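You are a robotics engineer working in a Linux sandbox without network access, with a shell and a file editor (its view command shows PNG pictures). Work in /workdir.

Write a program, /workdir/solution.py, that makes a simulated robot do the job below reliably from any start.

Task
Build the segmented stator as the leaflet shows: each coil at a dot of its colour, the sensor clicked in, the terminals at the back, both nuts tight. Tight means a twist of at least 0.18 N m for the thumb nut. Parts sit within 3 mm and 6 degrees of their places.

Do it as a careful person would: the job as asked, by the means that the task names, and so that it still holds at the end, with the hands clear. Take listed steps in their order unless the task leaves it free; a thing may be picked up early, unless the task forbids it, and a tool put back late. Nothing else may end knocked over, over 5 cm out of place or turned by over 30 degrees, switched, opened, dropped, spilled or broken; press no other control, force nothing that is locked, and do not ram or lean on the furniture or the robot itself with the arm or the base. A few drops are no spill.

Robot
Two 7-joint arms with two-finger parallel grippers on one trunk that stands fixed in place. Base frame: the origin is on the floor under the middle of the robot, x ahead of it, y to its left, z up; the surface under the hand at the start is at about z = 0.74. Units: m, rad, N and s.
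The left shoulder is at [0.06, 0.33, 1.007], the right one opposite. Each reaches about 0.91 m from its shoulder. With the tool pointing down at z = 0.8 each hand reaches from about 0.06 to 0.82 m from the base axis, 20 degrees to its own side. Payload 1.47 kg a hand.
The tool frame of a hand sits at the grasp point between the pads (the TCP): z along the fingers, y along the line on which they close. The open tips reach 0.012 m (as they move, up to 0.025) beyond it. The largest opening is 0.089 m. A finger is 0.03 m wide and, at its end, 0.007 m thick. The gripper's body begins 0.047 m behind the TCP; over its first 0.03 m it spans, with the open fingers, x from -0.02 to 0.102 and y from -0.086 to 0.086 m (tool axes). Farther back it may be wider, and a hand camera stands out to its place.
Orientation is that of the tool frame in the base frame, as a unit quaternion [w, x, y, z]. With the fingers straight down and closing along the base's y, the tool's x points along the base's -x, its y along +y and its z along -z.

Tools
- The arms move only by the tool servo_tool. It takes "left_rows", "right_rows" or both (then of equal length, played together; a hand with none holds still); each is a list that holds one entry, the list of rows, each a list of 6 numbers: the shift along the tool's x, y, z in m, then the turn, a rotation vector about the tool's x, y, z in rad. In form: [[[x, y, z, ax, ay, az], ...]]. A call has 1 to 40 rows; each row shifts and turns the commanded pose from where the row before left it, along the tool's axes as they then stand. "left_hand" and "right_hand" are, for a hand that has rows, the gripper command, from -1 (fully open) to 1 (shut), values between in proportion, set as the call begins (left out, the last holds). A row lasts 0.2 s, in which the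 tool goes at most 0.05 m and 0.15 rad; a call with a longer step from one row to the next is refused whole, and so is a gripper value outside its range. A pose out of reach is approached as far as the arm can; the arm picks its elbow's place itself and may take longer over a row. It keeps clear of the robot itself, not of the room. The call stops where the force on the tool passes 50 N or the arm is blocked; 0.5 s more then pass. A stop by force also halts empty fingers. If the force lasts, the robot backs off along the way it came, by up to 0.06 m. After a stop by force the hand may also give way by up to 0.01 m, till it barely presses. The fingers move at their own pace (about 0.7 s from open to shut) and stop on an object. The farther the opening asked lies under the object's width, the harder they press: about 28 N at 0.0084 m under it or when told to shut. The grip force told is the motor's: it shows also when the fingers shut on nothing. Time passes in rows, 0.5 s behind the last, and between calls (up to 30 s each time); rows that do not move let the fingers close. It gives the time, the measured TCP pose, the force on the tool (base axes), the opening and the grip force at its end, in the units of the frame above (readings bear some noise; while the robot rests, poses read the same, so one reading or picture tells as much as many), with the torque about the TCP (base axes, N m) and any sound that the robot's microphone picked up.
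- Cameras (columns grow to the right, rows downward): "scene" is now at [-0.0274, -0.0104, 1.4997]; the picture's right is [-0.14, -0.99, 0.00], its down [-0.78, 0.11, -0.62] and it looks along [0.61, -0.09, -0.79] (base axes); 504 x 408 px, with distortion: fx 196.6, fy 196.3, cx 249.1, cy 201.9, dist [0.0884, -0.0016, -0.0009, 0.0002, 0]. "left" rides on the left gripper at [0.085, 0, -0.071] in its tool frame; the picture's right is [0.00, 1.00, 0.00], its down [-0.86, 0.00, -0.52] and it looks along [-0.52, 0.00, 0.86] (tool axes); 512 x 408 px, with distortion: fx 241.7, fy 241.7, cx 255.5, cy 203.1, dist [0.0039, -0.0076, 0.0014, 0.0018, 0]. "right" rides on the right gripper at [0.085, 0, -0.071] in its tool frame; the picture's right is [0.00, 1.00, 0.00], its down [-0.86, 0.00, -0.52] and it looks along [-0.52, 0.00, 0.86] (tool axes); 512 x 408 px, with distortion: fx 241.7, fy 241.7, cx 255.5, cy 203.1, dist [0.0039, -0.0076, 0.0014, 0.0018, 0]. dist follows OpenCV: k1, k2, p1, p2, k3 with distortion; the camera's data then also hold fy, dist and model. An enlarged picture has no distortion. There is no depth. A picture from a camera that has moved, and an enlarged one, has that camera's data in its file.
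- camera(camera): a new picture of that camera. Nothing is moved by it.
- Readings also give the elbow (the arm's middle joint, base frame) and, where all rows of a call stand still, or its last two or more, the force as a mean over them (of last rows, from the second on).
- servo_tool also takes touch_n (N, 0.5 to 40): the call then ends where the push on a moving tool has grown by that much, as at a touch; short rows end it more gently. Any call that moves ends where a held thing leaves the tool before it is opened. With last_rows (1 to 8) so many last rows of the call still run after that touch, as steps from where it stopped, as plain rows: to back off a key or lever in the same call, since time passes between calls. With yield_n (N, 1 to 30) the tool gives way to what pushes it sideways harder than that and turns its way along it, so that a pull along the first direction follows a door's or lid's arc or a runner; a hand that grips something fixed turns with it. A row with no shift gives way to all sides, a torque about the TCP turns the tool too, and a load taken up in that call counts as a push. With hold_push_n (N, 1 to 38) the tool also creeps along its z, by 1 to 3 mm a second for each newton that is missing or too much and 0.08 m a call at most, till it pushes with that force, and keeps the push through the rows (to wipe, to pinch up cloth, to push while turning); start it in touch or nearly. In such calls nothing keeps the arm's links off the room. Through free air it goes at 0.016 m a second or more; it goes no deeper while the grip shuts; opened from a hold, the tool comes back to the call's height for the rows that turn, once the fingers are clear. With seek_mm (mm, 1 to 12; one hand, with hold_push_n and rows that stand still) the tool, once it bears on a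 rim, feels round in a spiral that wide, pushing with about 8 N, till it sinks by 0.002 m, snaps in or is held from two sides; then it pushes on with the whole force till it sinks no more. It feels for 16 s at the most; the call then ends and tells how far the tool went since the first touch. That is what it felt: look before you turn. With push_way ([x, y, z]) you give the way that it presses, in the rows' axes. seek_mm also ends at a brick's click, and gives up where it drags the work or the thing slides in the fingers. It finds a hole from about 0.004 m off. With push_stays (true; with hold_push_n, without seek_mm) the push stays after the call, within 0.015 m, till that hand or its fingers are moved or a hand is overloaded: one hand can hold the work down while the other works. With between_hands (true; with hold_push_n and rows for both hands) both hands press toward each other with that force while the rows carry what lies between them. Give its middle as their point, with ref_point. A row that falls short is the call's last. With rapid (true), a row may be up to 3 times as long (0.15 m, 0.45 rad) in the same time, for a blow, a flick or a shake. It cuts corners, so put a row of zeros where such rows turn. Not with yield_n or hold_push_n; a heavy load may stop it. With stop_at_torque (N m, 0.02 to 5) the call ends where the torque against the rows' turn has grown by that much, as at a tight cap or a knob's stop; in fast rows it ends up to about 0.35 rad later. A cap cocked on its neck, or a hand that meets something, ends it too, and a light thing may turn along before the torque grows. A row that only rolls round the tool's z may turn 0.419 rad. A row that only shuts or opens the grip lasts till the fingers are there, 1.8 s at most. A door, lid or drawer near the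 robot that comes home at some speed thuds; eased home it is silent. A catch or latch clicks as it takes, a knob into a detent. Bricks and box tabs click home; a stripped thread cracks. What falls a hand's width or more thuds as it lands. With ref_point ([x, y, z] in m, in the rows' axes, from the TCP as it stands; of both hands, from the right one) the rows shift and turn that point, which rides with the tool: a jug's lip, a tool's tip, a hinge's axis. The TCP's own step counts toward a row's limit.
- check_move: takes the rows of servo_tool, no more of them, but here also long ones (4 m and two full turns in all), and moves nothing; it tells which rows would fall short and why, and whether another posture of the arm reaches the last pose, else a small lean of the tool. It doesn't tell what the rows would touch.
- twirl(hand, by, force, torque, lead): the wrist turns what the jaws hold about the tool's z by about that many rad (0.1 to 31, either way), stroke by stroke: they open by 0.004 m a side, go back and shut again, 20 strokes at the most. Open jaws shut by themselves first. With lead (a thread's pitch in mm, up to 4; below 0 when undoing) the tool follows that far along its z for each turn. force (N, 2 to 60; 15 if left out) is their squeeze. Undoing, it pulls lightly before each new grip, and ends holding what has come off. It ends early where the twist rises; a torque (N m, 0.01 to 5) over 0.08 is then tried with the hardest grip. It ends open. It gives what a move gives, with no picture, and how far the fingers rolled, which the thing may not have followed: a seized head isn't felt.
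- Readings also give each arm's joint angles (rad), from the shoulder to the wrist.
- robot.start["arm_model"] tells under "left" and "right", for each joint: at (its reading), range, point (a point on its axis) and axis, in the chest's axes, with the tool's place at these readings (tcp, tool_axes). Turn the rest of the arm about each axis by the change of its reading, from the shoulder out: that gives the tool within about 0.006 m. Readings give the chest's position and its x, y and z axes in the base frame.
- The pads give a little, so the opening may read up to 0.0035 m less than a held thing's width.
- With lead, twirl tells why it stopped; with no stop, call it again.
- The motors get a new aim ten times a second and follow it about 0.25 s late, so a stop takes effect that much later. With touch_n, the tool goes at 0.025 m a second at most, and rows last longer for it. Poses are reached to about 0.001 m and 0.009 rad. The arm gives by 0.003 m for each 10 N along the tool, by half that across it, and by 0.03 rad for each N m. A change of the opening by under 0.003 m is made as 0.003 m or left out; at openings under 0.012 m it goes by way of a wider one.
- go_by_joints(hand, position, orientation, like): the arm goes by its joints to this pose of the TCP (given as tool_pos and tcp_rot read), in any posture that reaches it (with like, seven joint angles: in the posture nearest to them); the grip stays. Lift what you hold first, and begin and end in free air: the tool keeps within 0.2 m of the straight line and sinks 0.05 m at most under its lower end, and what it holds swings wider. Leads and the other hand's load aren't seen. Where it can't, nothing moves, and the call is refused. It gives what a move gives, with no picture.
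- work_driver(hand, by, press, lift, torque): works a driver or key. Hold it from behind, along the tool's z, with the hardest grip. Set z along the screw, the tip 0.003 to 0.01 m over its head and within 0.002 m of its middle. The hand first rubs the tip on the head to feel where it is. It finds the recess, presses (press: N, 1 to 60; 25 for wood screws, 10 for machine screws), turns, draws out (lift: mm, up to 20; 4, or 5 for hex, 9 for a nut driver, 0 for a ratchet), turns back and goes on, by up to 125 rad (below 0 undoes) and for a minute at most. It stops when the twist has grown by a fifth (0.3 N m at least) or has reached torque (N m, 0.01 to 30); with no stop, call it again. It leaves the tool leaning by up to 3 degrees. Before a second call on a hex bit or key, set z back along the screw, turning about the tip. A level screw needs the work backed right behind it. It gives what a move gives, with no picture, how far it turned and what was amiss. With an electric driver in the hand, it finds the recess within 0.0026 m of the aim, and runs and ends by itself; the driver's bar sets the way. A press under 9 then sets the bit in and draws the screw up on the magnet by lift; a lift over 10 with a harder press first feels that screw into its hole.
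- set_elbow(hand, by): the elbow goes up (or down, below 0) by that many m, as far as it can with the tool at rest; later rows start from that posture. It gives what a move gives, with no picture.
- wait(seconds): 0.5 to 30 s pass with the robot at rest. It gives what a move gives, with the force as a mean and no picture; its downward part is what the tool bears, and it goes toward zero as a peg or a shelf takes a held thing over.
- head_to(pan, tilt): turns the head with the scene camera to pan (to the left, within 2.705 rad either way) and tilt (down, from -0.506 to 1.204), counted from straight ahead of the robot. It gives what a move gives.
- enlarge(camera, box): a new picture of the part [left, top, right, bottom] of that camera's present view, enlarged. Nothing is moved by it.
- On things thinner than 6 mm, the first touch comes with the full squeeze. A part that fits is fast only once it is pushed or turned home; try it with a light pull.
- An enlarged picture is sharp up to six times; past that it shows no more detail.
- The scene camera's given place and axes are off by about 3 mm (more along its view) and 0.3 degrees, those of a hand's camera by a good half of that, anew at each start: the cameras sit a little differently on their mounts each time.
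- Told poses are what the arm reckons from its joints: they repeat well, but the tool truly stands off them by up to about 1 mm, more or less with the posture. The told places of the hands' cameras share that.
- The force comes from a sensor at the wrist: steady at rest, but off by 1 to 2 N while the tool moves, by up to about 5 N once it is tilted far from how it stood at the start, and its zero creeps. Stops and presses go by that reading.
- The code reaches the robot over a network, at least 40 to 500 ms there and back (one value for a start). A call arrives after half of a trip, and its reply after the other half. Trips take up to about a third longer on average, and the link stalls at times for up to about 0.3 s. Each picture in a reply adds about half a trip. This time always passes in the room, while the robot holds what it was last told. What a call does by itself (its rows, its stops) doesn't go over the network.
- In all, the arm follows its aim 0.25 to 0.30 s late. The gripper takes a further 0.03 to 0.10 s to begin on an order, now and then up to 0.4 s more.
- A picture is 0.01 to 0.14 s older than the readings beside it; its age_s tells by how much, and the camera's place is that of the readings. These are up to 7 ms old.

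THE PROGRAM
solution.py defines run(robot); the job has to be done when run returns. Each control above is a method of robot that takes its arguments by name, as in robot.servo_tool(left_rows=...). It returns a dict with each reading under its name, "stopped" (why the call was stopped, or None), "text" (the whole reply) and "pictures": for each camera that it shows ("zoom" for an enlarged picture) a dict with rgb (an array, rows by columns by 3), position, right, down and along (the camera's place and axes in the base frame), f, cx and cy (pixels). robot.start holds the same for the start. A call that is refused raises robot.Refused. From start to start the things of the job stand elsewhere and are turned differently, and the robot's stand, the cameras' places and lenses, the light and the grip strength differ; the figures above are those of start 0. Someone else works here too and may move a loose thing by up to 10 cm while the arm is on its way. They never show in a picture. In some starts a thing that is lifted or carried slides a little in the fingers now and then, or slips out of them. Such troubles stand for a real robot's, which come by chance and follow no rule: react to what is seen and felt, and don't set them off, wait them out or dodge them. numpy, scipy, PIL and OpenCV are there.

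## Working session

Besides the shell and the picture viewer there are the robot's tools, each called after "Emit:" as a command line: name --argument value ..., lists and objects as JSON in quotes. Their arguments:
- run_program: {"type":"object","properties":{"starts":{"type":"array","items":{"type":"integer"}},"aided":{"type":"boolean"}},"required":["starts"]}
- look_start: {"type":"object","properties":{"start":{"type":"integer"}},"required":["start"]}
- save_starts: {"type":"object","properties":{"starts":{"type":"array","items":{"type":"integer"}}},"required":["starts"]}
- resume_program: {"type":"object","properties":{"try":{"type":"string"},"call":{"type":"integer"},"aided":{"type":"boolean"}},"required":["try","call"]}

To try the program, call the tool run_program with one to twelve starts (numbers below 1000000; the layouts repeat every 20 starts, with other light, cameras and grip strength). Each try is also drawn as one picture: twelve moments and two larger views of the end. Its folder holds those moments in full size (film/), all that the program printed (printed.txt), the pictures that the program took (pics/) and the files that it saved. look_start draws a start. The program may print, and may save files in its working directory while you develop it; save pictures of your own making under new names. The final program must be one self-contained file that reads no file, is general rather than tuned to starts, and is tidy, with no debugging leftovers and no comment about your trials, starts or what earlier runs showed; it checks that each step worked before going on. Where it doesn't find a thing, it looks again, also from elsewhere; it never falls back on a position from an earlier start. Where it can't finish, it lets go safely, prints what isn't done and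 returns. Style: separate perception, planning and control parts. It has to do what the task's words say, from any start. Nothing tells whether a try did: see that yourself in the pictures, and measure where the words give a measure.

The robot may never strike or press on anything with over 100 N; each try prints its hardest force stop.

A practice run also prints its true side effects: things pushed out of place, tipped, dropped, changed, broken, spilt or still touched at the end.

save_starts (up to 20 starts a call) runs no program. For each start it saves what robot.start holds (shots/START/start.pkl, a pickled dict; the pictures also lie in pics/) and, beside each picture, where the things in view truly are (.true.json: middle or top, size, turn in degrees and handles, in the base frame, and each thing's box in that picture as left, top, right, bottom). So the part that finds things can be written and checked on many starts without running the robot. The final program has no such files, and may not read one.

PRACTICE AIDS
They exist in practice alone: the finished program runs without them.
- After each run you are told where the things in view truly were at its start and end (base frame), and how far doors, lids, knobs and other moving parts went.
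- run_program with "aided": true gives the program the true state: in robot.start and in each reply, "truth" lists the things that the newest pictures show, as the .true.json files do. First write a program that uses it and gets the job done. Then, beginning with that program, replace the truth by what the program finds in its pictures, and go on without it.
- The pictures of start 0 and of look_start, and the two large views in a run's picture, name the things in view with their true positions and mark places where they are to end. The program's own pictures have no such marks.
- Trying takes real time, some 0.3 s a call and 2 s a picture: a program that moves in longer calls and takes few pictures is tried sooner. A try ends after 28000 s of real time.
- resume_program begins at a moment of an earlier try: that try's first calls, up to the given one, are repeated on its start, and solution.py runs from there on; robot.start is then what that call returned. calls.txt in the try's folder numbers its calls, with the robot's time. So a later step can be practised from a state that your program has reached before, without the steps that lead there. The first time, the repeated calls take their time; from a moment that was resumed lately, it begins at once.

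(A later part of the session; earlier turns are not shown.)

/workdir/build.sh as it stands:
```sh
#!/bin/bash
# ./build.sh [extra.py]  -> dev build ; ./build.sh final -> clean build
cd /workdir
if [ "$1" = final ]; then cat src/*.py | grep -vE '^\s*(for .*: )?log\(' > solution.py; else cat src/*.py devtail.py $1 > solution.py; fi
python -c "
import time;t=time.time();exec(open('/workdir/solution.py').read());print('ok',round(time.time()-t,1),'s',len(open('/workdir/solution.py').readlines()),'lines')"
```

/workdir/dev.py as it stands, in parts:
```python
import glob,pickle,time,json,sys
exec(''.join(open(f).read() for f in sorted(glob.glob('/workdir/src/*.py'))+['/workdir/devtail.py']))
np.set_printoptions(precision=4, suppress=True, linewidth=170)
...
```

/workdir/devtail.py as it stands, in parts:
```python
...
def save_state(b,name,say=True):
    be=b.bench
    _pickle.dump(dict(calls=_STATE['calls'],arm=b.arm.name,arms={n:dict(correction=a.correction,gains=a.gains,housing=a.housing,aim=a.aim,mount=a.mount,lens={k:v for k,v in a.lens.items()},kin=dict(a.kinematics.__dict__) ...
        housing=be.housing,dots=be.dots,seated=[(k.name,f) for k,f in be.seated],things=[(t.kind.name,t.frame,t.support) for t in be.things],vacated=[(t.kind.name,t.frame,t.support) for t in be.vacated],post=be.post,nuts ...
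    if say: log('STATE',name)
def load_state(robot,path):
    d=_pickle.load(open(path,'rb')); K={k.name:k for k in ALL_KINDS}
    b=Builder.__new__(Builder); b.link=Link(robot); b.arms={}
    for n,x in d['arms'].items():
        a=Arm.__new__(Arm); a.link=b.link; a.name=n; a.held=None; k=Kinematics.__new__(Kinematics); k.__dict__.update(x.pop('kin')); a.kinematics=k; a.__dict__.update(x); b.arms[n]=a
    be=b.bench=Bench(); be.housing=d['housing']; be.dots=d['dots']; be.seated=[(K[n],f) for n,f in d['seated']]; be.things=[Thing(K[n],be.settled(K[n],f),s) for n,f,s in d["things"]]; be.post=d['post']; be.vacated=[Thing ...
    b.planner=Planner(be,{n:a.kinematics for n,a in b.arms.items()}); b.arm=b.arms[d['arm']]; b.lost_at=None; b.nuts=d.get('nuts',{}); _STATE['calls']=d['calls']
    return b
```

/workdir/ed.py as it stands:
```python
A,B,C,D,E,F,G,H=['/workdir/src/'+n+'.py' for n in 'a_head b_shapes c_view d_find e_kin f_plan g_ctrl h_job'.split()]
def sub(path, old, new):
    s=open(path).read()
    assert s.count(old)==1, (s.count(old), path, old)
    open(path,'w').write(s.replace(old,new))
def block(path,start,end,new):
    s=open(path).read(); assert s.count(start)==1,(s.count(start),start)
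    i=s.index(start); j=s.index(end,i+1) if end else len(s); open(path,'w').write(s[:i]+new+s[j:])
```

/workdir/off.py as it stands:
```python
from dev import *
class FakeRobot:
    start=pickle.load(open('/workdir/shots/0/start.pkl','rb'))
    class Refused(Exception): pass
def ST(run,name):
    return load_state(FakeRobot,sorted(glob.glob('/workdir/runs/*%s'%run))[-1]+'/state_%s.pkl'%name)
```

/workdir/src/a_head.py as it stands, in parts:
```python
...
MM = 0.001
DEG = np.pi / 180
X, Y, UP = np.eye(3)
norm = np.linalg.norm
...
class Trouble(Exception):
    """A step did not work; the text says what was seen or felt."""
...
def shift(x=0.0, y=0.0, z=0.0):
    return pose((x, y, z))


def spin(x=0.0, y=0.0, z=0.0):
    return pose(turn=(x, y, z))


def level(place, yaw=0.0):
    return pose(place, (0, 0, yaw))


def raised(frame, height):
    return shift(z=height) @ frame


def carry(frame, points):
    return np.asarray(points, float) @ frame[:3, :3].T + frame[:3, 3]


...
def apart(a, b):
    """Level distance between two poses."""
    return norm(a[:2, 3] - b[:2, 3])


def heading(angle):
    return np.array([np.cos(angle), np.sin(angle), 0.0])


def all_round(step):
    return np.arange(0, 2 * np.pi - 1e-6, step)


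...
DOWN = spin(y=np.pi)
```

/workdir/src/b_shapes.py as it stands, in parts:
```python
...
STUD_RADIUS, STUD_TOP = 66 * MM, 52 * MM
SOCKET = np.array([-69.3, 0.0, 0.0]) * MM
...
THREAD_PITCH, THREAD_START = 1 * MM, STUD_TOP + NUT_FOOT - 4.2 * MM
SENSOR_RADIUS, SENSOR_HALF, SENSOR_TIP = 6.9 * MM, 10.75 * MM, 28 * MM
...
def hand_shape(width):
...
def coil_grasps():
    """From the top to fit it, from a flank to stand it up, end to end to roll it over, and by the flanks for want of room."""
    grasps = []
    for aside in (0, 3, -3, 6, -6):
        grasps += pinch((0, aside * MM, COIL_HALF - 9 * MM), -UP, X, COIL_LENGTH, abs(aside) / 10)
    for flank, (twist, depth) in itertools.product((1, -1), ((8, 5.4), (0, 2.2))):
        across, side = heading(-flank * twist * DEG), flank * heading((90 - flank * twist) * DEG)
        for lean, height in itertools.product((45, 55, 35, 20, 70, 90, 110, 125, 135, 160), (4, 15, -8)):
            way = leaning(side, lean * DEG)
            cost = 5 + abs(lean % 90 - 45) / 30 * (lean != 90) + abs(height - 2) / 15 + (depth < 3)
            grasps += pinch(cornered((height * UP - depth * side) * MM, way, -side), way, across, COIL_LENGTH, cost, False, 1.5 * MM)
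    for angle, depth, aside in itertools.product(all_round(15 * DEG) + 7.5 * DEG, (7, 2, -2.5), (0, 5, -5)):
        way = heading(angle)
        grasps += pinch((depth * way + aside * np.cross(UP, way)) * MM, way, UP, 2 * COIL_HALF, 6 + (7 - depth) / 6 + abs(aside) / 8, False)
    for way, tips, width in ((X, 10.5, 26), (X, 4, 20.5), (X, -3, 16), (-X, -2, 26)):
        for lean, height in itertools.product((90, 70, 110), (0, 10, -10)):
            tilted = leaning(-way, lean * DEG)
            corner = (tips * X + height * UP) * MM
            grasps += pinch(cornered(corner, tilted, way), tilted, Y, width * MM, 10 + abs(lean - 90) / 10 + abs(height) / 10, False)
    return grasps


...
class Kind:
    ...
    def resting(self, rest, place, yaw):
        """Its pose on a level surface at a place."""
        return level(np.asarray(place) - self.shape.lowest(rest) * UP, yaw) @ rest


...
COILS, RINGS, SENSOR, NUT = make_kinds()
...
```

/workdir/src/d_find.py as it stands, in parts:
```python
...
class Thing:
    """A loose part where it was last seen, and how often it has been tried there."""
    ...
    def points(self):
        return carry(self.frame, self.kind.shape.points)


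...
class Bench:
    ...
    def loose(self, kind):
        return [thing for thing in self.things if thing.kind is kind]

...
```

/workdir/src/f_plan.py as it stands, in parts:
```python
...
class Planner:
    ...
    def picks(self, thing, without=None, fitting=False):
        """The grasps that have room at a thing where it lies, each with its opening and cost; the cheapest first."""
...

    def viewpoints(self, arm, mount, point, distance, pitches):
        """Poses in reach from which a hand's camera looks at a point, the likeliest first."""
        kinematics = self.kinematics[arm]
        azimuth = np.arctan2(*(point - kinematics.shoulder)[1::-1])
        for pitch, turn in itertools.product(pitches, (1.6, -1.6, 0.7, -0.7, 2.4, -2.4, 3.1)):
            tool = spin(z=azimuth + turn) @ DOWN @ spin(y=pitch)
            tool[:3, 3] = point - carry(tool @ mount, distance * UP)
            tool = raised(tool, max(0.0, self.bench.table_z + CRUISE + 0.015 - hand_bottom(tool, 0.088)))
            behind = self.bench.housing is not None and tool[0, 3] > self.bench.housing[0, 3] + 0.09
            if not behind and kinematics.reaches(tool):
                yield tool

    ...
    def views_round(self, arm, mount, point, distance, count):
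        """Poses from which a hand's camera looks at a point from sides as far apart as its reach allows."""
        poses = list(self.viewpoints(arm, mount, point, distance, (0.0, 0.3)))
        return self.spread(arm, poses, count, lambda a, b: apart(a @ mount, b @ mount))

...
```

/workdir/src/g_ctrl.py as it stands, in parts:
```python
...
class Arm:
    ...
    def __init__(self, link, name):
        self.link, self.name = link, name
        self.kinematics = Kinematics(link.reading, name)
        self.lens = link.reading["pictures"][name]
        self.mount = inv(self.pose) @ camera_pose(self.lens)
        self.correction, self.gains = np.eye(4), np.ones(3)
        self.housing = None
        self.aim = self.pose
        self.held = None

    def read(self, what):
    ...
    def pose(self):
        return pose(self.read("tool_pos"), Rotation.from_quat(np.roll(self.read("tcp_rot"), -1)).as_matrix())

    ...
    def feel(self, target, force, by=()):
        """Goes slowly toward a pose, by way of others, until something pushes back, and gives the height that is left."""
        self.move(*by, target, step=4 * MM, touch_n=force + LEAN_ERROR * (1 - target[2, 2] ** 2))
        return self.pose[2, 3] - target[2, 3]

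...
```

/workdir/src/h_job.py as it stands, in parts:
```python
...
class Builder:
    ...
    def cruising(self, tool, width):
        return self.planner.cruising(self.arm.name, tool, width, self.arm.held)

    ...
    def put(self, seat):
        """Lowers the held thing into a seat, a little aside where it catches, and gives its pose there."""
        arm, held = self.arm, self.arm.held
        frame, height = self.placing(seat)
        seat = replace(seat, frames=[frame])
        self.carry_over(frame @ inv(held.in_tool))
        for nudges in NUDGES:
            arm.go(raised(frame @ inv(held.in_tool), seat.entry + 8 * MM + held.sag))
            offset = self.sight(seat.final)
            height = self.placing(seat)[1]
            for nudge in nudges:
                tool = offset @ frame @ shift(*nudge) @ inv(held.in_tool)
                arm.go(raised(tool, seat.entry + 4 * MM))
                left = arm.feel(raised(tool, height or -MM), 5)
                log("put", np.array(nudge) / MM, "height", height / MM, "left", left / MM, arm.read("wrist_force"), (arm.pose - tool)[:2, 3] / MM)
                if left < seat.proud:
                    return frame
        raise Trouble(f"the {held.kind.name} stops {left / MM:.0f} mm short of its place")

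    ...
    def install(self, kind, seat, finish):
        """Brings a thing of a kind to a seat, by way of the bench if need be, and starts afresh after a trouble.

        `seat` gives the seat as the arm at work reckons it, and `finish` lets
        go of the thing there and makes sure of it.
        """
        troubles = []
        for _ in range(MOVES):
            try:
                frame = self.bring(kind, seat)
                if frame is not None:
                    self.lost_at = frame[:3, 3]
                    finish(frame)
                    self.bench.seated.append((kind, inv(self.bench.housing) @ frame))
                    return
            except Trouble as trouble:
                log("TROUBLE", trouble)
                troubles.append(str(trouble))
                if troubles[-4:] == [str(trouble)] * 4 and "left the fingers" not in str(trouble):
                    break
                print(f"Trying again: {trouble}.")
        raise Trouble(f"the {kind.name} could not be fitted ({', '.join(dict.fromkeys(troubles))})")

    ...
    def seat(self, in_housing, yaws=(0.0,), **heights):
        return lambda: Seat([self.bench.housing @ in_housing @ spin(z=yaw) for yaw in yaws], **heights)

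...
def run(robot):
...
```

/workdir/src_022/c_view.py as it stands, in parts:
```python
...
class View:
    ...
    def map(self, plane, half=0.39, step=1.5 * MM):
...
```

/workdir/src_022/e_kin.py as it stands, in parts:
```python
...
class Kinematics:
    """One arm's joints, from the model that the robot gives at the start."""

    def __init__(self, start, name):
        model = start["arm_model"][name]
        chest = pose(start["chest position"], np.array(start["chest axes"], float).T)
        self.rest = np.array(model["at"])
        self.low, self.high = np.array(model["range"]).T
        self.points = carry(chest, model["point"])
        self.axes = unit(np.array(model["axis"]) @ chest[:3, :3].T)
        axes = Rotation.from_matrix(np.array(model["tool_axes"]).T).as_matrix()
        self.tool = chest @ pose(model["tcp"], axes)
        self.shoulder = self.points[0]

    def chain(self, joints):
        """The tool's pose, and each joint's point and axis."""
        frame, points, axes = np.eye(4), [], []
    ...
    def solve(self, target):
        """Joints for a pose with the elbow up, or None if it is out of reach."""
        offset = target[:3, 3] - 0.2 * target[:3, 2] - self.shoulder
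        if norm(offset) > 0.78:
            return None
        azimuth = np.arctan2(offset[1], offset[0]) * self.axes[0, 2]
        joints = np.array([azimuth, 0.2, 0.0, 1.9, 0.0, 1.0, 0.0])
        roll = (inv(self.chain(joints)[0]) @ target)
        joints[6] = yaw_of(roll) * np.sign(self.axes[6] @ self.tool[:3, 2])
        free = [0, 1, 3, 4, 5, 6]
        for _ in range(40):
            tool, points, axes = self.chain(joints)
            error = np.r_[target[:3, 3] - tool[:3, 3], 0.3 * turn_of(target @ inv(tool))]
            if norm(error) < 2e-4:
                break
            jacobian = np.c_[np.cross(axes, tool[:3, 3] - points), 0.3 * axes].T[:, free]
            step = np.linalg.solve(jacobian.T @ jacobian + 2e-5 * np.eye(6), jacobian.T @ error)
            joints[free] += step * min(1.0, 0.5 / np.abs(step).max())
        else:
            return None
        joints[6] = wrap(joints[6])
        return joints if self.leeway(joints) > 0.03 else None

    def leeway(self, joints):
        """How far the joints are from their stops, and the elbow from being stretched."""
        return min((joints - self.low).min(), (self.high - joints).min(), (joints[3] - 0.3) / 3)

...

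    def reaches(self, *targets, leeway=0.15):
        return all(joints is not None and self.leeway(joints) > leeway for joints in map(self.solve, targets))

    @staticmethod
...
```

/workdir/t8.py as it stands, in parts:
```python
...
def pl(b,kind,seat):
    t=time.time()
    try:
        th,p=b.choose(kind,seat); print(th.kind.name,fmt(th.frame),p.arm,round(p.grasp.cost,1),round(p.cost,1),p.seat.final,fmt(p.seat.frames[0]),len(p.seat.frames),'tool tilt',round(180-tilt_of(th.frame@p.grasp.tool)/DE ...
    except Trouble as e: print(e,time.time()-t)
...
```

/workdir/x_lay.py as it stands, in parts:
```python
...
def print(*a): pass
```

View /workdir/my/a.png

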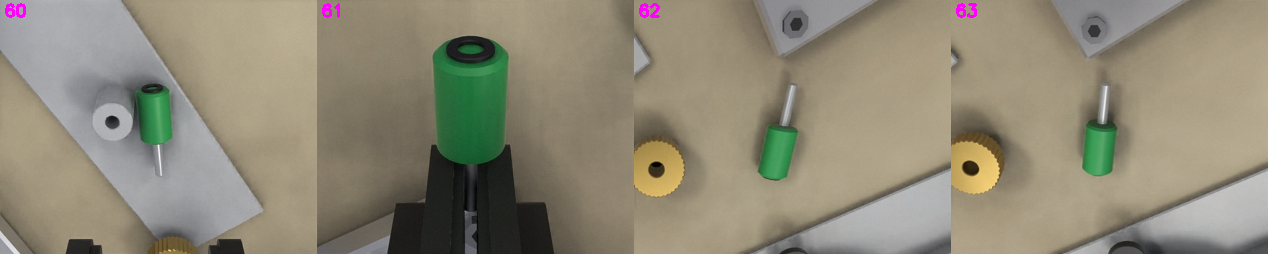

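```bash
cd /workdir && cat > /tmp/e5.py <<'EOF'
import sys; sys.path.insert(0,'/workdir')
from ed import *
sub(E,'''    """One arm's joints, from the model that the robot gives at the start."""
''','''    """One arm's joints, from the model that the robot gives at the start; `barred` are poses that it did not get to."""
''')
sub(E,'''        self.shoulder = self.points[0]
''','''        self.shoulder = self.points[0]
        self.other_shoulder = carry(chest, start["arm_model"]["left" if name == "right" else "right"]["point"][0])
        self.solved, self.barred = {}, []
''')
sub(E,'''        """Joints for a pose with the elbow up, or None if it is out of reach."""
''','''        """Joints for a pose with the elbow up, or None if it is out of reach."""
        key = np.rint(target * 1e4).astype(int).tobytes()
        if key not in self.solved:
            self.solved[key] = self.iterate(target)
        return self.solved[key]

    def iterate(self, target):
''')
sub(E,'''    def reaches(self, *targets, leeway=0.15):
        return all(joints is not None and self.leeway(joints) > leeway for joints in map(self.solve, targets))
''','''    def keeps_clear(self, target):
        """Whether the hand and the wrist at a pose keep off the two arms' columns and off the poses that are barred."""
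        hand, wrist = carry(target, hand_shape(0.06).corners * (1, 1, 0.7))[:, :2], carry(target, -0.25 * UP)[:2]
        return (norm(hand - self.other_shoulder[:2], axis=1).min() > 0.135 and norm(wrist - self.other_shoulder[:2]) > 0.2
                and norm(hand - self.shoulder[:2], axis=1).min() > 0.09
                and not any(apart(target, pose) < 0.03 and norm(target[:3, :3] - pose[:3, :3]) < 0.35 for pose in self.barred))

    def reaches(self, *targets, leeway=0.15):
        return all(self.keeps_clear(each) and self.solve(each) is not None and self.leeway(self.solve(each)) > leeway for each in targets)
''')
sub(E,'''for pose in self.barred))''','''for each in self.barred))''')
sub(E,'''apart(target, pose) < 0.03 and norm(target[:3, :3] - pose[:3, :3]) < 0.35''','''apart(target, each) < 0.03 and norm(target[:3, :3] - each[:3, :3]) < 0.35''')
sub(G,'''            self.aim = self.pose
            raise Trouble(f"the {self.name} hand did not get to''','''            self.aim = self.pose
            self.kinematics.barred.append(target)
            raise Trouble(f"the {self.name} hand did not get to''')
sub(H,'''        troubles = []
''','''        troubles = []
        for arm in self.arms.values():
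            arm.kinematics.barred.clear()
''')
sub(H,'''        seat = replace(seat, frames=[frame])
''','''        seat, left = replace(seat, frames=[frame]), np.inf
''')
sub(H,'''                left = arm.feel(raised(tool, height or -MM), 5)
''','''                last, left = left, arm.feel(raised(tool, height or -MM), 5)
''')
sub(H,'''                if left < seat.proud:
''','''                if left < 3 * MM or (left < seat.proud and abs(left - last) < 2 * MM):
''')
sub(F,'''for want
    of room, and up to `proud` it may stop and still count as in.''','''for want
    of room, and up to `proud` it counts as in if it stops there twice.''')
EOF
python /tmp/e5.py; python - <<'EOF'
from ed import *
sub('/workdir/devtail.py',"k.__dict__.update(x.pop('kin'));","k.solved={}; k.barred=[]; k.__dict__.update(x.pop('kin')); k.other_shoulder=k.shoulder*(1,-1,1);")
sub('/workdir/devtail.py',"kin=dict(a.kinematics.__dict__)","kin=dict(a.kinematics.__dict__,solved={})")
sub('/workdir/devtail.py',"post=be.post,","post=be.post,misses=be.misses,")
sub('/workdir/devtail.py',"be.post=d['post'];","be.post=d['post']; be.misses=d.get('misses',[]);")
EOF
cat > t14.py <<'EOF'
from t8 import *
import cProfile,pstats
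rows=pickle.load(open('my/rows.pkl','rb')); b=ST('025_start212','sensor')
bad=[b.arms[a].kinematics.keeps_clear(f) for d,c,a,r,f,j,w,oj in rows if r]; ok=[(d,c,a,(f[:3,3]*1000).round().tolist()) for d,c,a,r,f,j,w,oj in rows if not r and not b.arms[a].kinematics.keeps_clear(f) and '208' not in d and '212' not in d]
print(sum(bad),len(bad),len(ok),ok[::4][:12])
in_housing = level(SOCKET + SENSOR_HALF * UP)
pl(b,SENSOR,b.seat(in_housing, all_round(30 * DEG), entry=SENSOR_TIP - SENSOR_HALF, drop=6 * MM, proud=8 * MM)())
b=ST('025_start208','right_thumb_nut'); seat=b.seat(shift(0, -STUD_RADIUS, THREAD_START), all_round(30 * DEG), entry=5 * MM, drop=0)()
cProfile.run('pl(b,NUT,seat)','/tmp/p'); pstats.Stats('/tmp/p').sort_stats('cumtime').print_stats(14)
b.bench.loose(NUT)[0].frame[:2,3]=(0.21,-0.35); pl(b,NUT,seat)
for n in b.arms: print(n,[fmt(p) for p in b.planner.views_round(n,b.arms[n].mount,np.array([0.21,-0.35,0.75]),0.2,4)])
EOF
python t14.py 2>&1 | cut -c1-220 | grep -v "^$"
```

```text
2 113 17 [('021_start117', '409', 'right', [362.0, 258.0, 905.0]), ('021_start117', '521', 'right', [362.0, 258.0, 906.0]), ('021_start117', '633', 'right', [362.0, 258.0, 905.0]), ('024_start111', '154', 'left', [190.0,
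sensor <[314.5, -177.1, 749.0] y47.0 t89.6> right 4.0 4.0 False <[420.0, -225.0, 746.4] y0.0 t90.0> 7 tool tilt 0 7.3 s
thumb nut <[292.1, -309.0, 754.1] y132.4 t0.7> left 0.0 2.0 False <[335.0, -195.0, 750.7] y0.0 t0.0> 12 tool tilt 1 8.6 s
Thu Dec 24 23:05:07 2026    /tmp/p
         926615 function calls (926566 primitive calls) in 8.567 seconds
   Ordered by: cumulative time
   List reduced from 226 to 14 due to restriction <14>
   ncalls  tottime  percall  cumtime  percall filename:lineno(function)
        1    0.000    0.000    8.567    8.567 {built-in method builtins.exec}
        1    0.000    0.000    8.567    8.567 <string>:1(<module>)
        1    0.000    0.000    8.567    8.567 /workdir/t8.py:2(pl)
        1    0.000    0.000    8.566    8.566 <string>:1917(choose)
        2    0.000    0.000    8.566    4.283 <string>:1923(<genexpr>)
        1    0.000    0.000    8.566    8.566 <string>:1483(plan)
     14/1    0.000    0.000    8.434    8.434 {built-in method builtins.next}
        2    0.000    0.000    8.434    4.217 <string>:1486(<genexpr>)
     13/1    0.000    0.000    8.434    8.434 <string>:1479(first_plan)
     27/3    0.000    0.000    8.434    2.811 <string>:1481(<genexpr>)
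     1502    0.689    0.000    7.595    0.005 <string>:1256(clearance)
        2    0.000    0.000    6.940    3.470 <string>:1490(stopovers)
       13    0.020    0.002    5.714    0.440 <string>:1389(picks)
     4720    0.012    0.000    5.690    0.001 {built-in method builtins.min}
no hand has room to take the thumb nut 0.524578332901001
right []
left []
```

```bash
cd /workdir && cat > t15.py <<'EOF'
from t8 import *
b=ST('025_start208','right_thumb_nut'); K=b.arms['right'].kinematics
print(K.low,K.high)
rows=pickle.load(open('my/rows.pkl','rb')); J=np.array([r[5] for r in rows]); print(J.min(0),J.max(0))
for z in (0.775,0.86):
  for lean in (0,20,35,45):
    out=[]
    for r in (0.12,0.15,0.18,0.21,0.24):
        t=pose((0.06+r,-0.33,z),(spin(y=lean*DEG)@DOWN)[:3,:3]); j=K.solve(t)
        out.append(None if j is None else (round(float(K.leeway(j)),2),j[[1,3,5]].round(2).tolist(),bool(K.keeps_clear(t))))
    print(z,lean,t[:3,2].round(2),out)
EOF
python t15.py | cut -c1-260
```

```text
[-3.0543 -2.0246 -3.0543 -0.0524 -3.0543 -1.6581 -3.0543] [3.0543 2.0595 3.0543 3.1591 3.0543 3.1067 3.0543]
[-1.213 -1.201 -1.585  0.623 -2.834 -1.018 -2.946] [1.709 1.333 1.864 3.047 2.379 2.117 2.89 ]
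0.775 0 [ 0.  0. -1.] [None, None, None, None, None]
0.775 20 [-0.34  0.   -0.94] [None, None, None, None, None]
0.775 35 [-0.57  0.   -0.82] [None, None, None, None, None]
0.775 45 [-0.71  0.   -0.71] [None, None, None, None, None]
0.86 0 [ 0.  0. -1.] [None, None, None, None, None]
0.86 20 [-0.34  0.   -0.94] [None, None, None, None, None]
0.86 35 [-0.57  0.   -0.82] [None, None, None, None, None]
0.86 45 [-0.71  0.   -0.71] [None, None, None, None, None]
```

```bash
cd /workdir && sed -i 's/@DOWN)\[:3,:3\])/@DOWN@spin(z=1.2))[:3,:3])/' t15.py && python t15.py | cut -c1-260 | tail -8; cat > t16.py <<'EOF'
from t8 import *
b=ST('025_start208','right_thumb_nut'); P=b.planner; th=b.bench.loose(NUT)[0]
seat=b.seat(shift(0, -STUD_RADIUS, THREAD_START), all_round(30 * DEG), entry=5 * MM, drop=0)()
for xy in ((0.292,-0.309),(0.21,-0.35)):
  th.frame[:2,3]=xy
  for g,o,c in P.picks(th)[:40:3]:
    t=th.frame@g.tool; out=[]
    for a in ('right','left'):
        K=P.kinematics[a]; cr=P.cruising(a,t,o)
        out.append([(bool(K.keeps_clear(x)),None if K.solve(x) is None else round(float(K.leeway(K.solve(x))),2)) for x in (t,cr)])
    print(round(c,1),t[:3,2].round(1),t[:3,0].round(1),out,K.solve(t) is not None and P.kinematics['right'].solve(cr) is not None and P.kinematics['right'].solve(cr).round(2))
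EOF
python t16.py | cut -c1-200
```

```text
0.775 0 [ 0.  0. -1.] [None, None, None, None, (0.1, [-0.35, 3.06, 0.43], True)]
0.775 20 [-0.34  0.   -0.94] [None, (0.1, [-0.41, 3.05, 0.85], False), (0.2, [-0.28, 2.95, 0.82], True), (0.3, [-0.18, 2.85, 0.81], True), (0.41, [-0.08, 2.75, 0.82], True)]
0.775 35 [-0.57  0.   -0.82] [(0.22, [-0.2, 2.94, 1.02], False), (0.32, [-0.11, 2.84, 1.02], True), (0.42, [-0.02, 2.73, 1.04], True), (0.53, [0.06, 2.63, 1.06], True), (0.64, [0.14, 2.52, 1.09], True)]
0.775 45 [-0.71  0.   -0.71] [(0.36, [0.0, 2.8, 1.13], False), (0.46, [0.08, 2.7, 1.15], True), (0.57, [0.15, 2.59, 1.18], True), (0.68, [0.22, 2.48, 1.22], True), (0.69, [0.29, 2.37, 1.26], True)]
0.86 0 [ 0.  0. -1.] [None, None, (0.03, [-1.11, 3.12, 1.12], True), (0.11, [-0.89, 3.05, 0.98], True), (0.2, [-0.71, 2.96, 0.88], True)]
0.86 20 [-0.34  0.   -0.94] [(0.13, [-0.92, 3.03, 1.38], False), (0.21, [-0.74, 2.95, 1.28], False), (0.3, [-0.59, 2.86, 1.22], True), (0.39, [-0.45, 2.77, 1.17], True), (0.48, [-0.34, 2.68, 1.15], True)]
0.86 35 [-0.57  0.   -0.82] [(0.3, [-0.53, 2.86, 1.42], False), (0.39, [-0.4, 2.77, 1.38], True), (0.49, [-0.28, 2.67, 1.36], True), (0.59, [-0.18, 2.57, 1.36], True), (0.69, [-0.08, 2.47, 1.36], True)]
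0.86 45 [-0.71  0.   -0.71] [(0.41, [-0.3, 2.75, 1.48], False), (0.5, [-0.2, 2.65, 1.47], True), (0.61, [-0.1, 2.55, 1.47], True), (0.71, [-0.01, 2.45, 1.49], True), (0.68, [0.08, 2.34, 1.51], True)]
0.0 [-0.  0. -1.] [-0.7 -0.7  0. ] [[(True, 0.09), (True, 0.23)], [(True, 0.28), (True, 0.24)]] [ 0.08 -0.79  0.    2.93  0.01  1.01  2.48]
0.0 [-0.  0. -1.] [0.3 1.  0. ] [[(True, 0.09), (True, 0.23)], [(True, 0.27), (True, 0.24)]] [ 0.08 -0.79  0.    2.93  0.01  1.01 -1.19]
0.0 [-0.  0. -1.] [ 0.7 -0.7 -0. ] [[(True, 0.09), (True, 0.23)], [(True, 0.28), (True, 0.24)]] [ 0.08 -0.79  0.    2.93  0.01  1.01  0.91]
0.0 [-0.  0. -1.] [-1.   0.3  0. ] [[(True, 0.09), (True, 0.23)], [(False, 0.28), (False, 0.24)]] [ 0.08 -0.79  0.    2.93  0.01  1.01 -2.76]
1.0 [-0.  0. -1.] [-0.7 -0.7  0. ] [[(True, 0.09), (True, 0.23)], [(True, 0.27), (True, 0.24)]] [ 0.08 -0.79  0.    2.93  0.01  1.01  2.48]
1.0 [-0.  0. -1.] [0.3 1.  0. ] [[(True, 0.09), (True, 0.23)], [(True, 0.27), (True, 0.24)]] [ 0.08 -0.79  0.    2.93  0.01  1.01 -1.19]
1.0 [-0.  0. -1.] [ 0.7 -0.7 -0. ] [[(True, 0.09), (True, 0.23)], [(True, 0.27), (True, 0.24)]] [ 0.08 -0.79  0.    2.93  0.01  1.01  0.91]
1.0 [-0.  0. -1.] [-1.   0.3  0. ] [[(True, 0.09), (True, 0.23)], [(False, 0.27), (False, 0.24)]] [ 0.08 -0.79  0.    2.93  0.01  1.01 -2.76]
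6.4 [ 0.2 -0.2 -0.9] [ 0.6 -0.7  0.3] [[(True, None), (True, 0.09)], [(False, 0.45), (False, 0.44)]] [ 0.39 -1.02  0.    3.07 -0.38  1.01  1.41]
6.4 [ 0.3 -0.1 -0.9] [-0.9  0.3 -0.3] [[(True, None), (True, None)], [(False, 0.39), (False, 0.37)]] False
6.4 [ 0.2  0.2 -0.9] [0.7 0.6 0.3] [[(True, None), (True, None)], [(False, 0.07), (False, 0.24)]] False
6.4 [ 0.1  0.3 -0.9] [-0.3 -0.9 -0.3] [[(True, 0.07), (True, 0.17)], [(True, None), (False, None)]] False
6.4 [-0.2  0.3 -0.9] [-0.6  0.7  0.4] [[(True, 0.33), (True, 0.44)], [(True, None), (True, None)]] False
6.4 [-0.3  0.1 -0.9] [ 0.9 -0.3 -0.4] [[(True, 0.4), (True, 0.51)], [(True, None), (True, 0.15)]] False
0.0 [-0.  0. -1.] [-0.7 -0.7  0. ] [[(False, None), (False, 0.04)], [(False, 0.22), (False, 0.26)]] [-0.02 -1.39  0.    3.13 -0.08  1.4   2.4 ]
0.0 [-0.  0. -1.] [0.3 1.  0. ] [[(False, None), (False, 0.04)], [(False, 0.22), (False, 0.26)]] [-0.02 -1.39  0.    3.13 -0.08  1.4  -1.27]
0.0 [-0.  0. -1.] [ 0.7 -0.7 -0. ] [[(False, None), (False, 0.04)], [(False, 0.22), (False, 0.26)]] [-0.01 -1.39  0.    3.13 -0.08  1.39  0.83]
0.0 [-0.  0. -1.] [-1.   0.3  0. ] [[(False, None), (False, 0.04)], [(False, 0.22), (False, 0.26)]] [-0.02 -1.39  0.    3.13 -0.08  1.4  -2.84]
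1.0 [-0.  0. -1.] [-0.7 -0.7  0. ] [[(False, None), (False, 0.04)], [(False, 0.22), (False, 0.26)]] [-0.02 -1.39  0.    3.13 -0.08  1.4   2.4 ]
1.0 [-0.  0. -1.] [0.3 1.  0. ] [[(False, None), (False, 0.04)], [(False, 0.22), (False, 0.26)]] [-0.02 -1.39  0.    3.13 -0.08  1.4  -1.27]
1.0 [-0.  0. -1.] [ 0.7 -0.7 -0. ] [[(False, None), (False, 0.04)], [(False, 0.22), (False, 0.26)]] [-0.01 -1.39  0.    3.13 -0.08  1.39  0.83]
1.0 [-0.  0. -1.] [-1.   0.3  0. ] [[(False, None), (False, 0.04)], [(False, 0.22), (False, 0.26)]] [-0.02 -1.39  0.    3.13 -0.08  1.4  -2.84]
6.4 [ 0.2 -0.2 -0.9] [ 0.6 -0.7  0.3] [[(False, None), (False, None)], [(False, 0.41), (False, 0.39)]] False
6.4 [ 0.3 -0.1 -0.9] [-0.9  0.3 -0.3] [[(False, None), (False, None)], [(False, 0.33), (False, 0.31)]] False
6.4 [ 0.2  0.2 -0.9] [0.7 0.6 0.3] [[(False, None), (False, None)], [(False, None), (False, 0.11)]] False
6.4 [ 0.1  0.3 -0.9] [-0.3 -0.9 -0.3] [[(False, None), (False, 0.07)], [(False, None), (False, None)]] False
6.4 [-0.2  0.3 -0.9] [-0.6  0.7  0.4] [[(False, 0.1), (False, 0.26)], [(False, None), (False, None)]] False
6.4 [-0.3  0.1 -0.9] [ 0.9 -0.3 -0.4] [[(True, 0.14), (True, 0.3)], [(True, None), (True, 0.11)]] False
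```

```bash
cd /workdir && cat > /tmp/e6.py <<'EOF'
import sys; sys.path.insert(0,'/workdir')
from ed import *
sub(E,'''        return min((joints - self.low).min(), (self.high - joints).min(), (joints[3] - 0.3) / 3)''','''        return min((joints - self.low).min(), ((self.high - joints) * (1, 1, 1, 2.5, 1, 1, 1)).min(), (joints[3] - 0.3) / 3)''')
sub(F,'''    def viewpoints(self, arm, mount, point, distance, pitches):
        """Poses in reach from which a hand's camera looks at a point, the likeliest first."""
        kinematics = self.kinematics[arm]
        azimuth = np.arctan2(*(point - kinematics.shoulder)[1::-1])
''','''    def viewpoints(self, arm, mount, point, distance, pitches, askew=0.0):
        """Poses in reach from which a hand's camera looks at a point, or past it toward the arm's easy reach; the likeliest first."""
        kinematics = self.kinematics[arm]
        azimuth = np.arctan2(*(point - kinematics.shoulder)[1::-1])
        point = point + askew * heading(azimuth) * np.sign(0.45 - norm((point - kinematics.shoulder)[:2]))
''')
sub(F,'''        poses = list(self.viewpoints(arm, mount, point, distance, (0.0, 0.3)))
''','''        for askew in (0.0, 0.05, 0.1):
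            poses = list(self.viewpoints(arm, mount, point, distance, (0.0, 0.3), askew))
            if len(poses) > count:
                break
''')
EOF
python /tmp/e6.py; sed -i 's/^cProfile.run.*/pl(b,NUT,seat)/' t14.py; python t14.py 2>&1 | cut -c1-220 | tail -5; cat > t17.py <<'EOF'
from t8 import *
b=ST('025_start208','right_thumb_nut'); P=b.planner
# reach map: best number of views, and whether a nut / coil can be taken
for x in (0.2,0.26,0.34,0.6,0.72,0.8):
    row=[]
    for y in (-0.75,-0.6,-0.45,-0.33,-0.2,-0.05,0.1,0.25,0.4):
        p=np.array([x,y,0.75]); n=max(len(P.views_round(a,b.arms[a].mount,p,0.2,4)) for a in b.arms)
        th=Thing(NUT,NUT.resting(NUT.rests[0],(x,y,0.74),0),1); b.bench.things=[th]
        c=min([c for g,o,c in P.picks(th) for a in b.arms if P.kinematics[a].reaches(th.frame@g.tool,P.cruising(a,th.frame@g.tool,o))],default=-1)
        row.append('%d/%4.1f'%(n,c))
    print(x,row,flush=True)
EOF
python t17.py
```

```text
sensor <[314.5, -177.1, 749.0] y47.0 t89.6> right 4.0 4.0 False <[420.0, -225.0, 746.4] y0.0 t90.0> 7 tool tilt 0 7.3 s
thumb nut <[292.1, -309.0, 754.1] y132.4 t0.7> right 0.0 0.0 True <[445.4, -275.6, 846.5] y0.1 t0.0> 12 tool tilt 1 0.2 s
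thumb nut <[210.0, -350.0, 754.1] y132.4 t0.7> right 6.4 6.4 False <[335.0, -195.0, 750.7] y0.0 t0.0> 12 tool tilt 21 8.5 s
right ['<[246.9, -342.4, 887.3] y0.0 t180.0>', '<[262.8, -337.9, 887.3] y0.0 t180.0>', '<[278.2, -360.0, 887.3] y0.0 t180.0>', '<[257.4, -375.5, 887.3] y0.0 t180.0>']
left []
0.2 ['4/ 0.0', '4/ 0.0', '4/ 6.4', '4/ 6.4', '4/ 6.4', '4/ 0.0', '4/ 0.0', '4/ 6.4', '4/ 6.4']
0.26 ['4/ 0.0', '4/ 0.0', '4/ 0.0', '4/ 0.0', '4/ 0.0', '4/ 0.0', '4/ 0.0', '4/ 0.0', '4/ 6.4']
0.34 ['4/ 0.0', '4/ 0.0', '4/ 0.0', '4/ 0.0', '4/ 0.0', '4/ 0.0', '4/ 0.0', '4/ 0.0', '4/ 0.0']
0.6 ['4/ 0.0', '4/ 0.0', '4/ 0.0', '4/ 6.4', '4/ 7.6', '4/ 6.4', '4/ 0.0', '4/ 0.0', '4/ 0.0']
0.72 ['0/ 6.4', '0/ 0.0', '0/ 0.0', '0/ 0.0', '0/ 0.0', '0/ 6.4', '0/ 0.0', '0/ 0.0', '0/ 0.0']
0.8 ['0/-1.0', '0/ 6.4', '0/ 6.4', '0/ 6.4', '0/ 6.4', '0/ 6.4', '0/ 6.4', '0/ 6.4', '0/ 6.4']
```

```bash
cd /workdir && ./build.sh && cp -r src src_026
```

```text
ok 1.0 s 2323 lines
```

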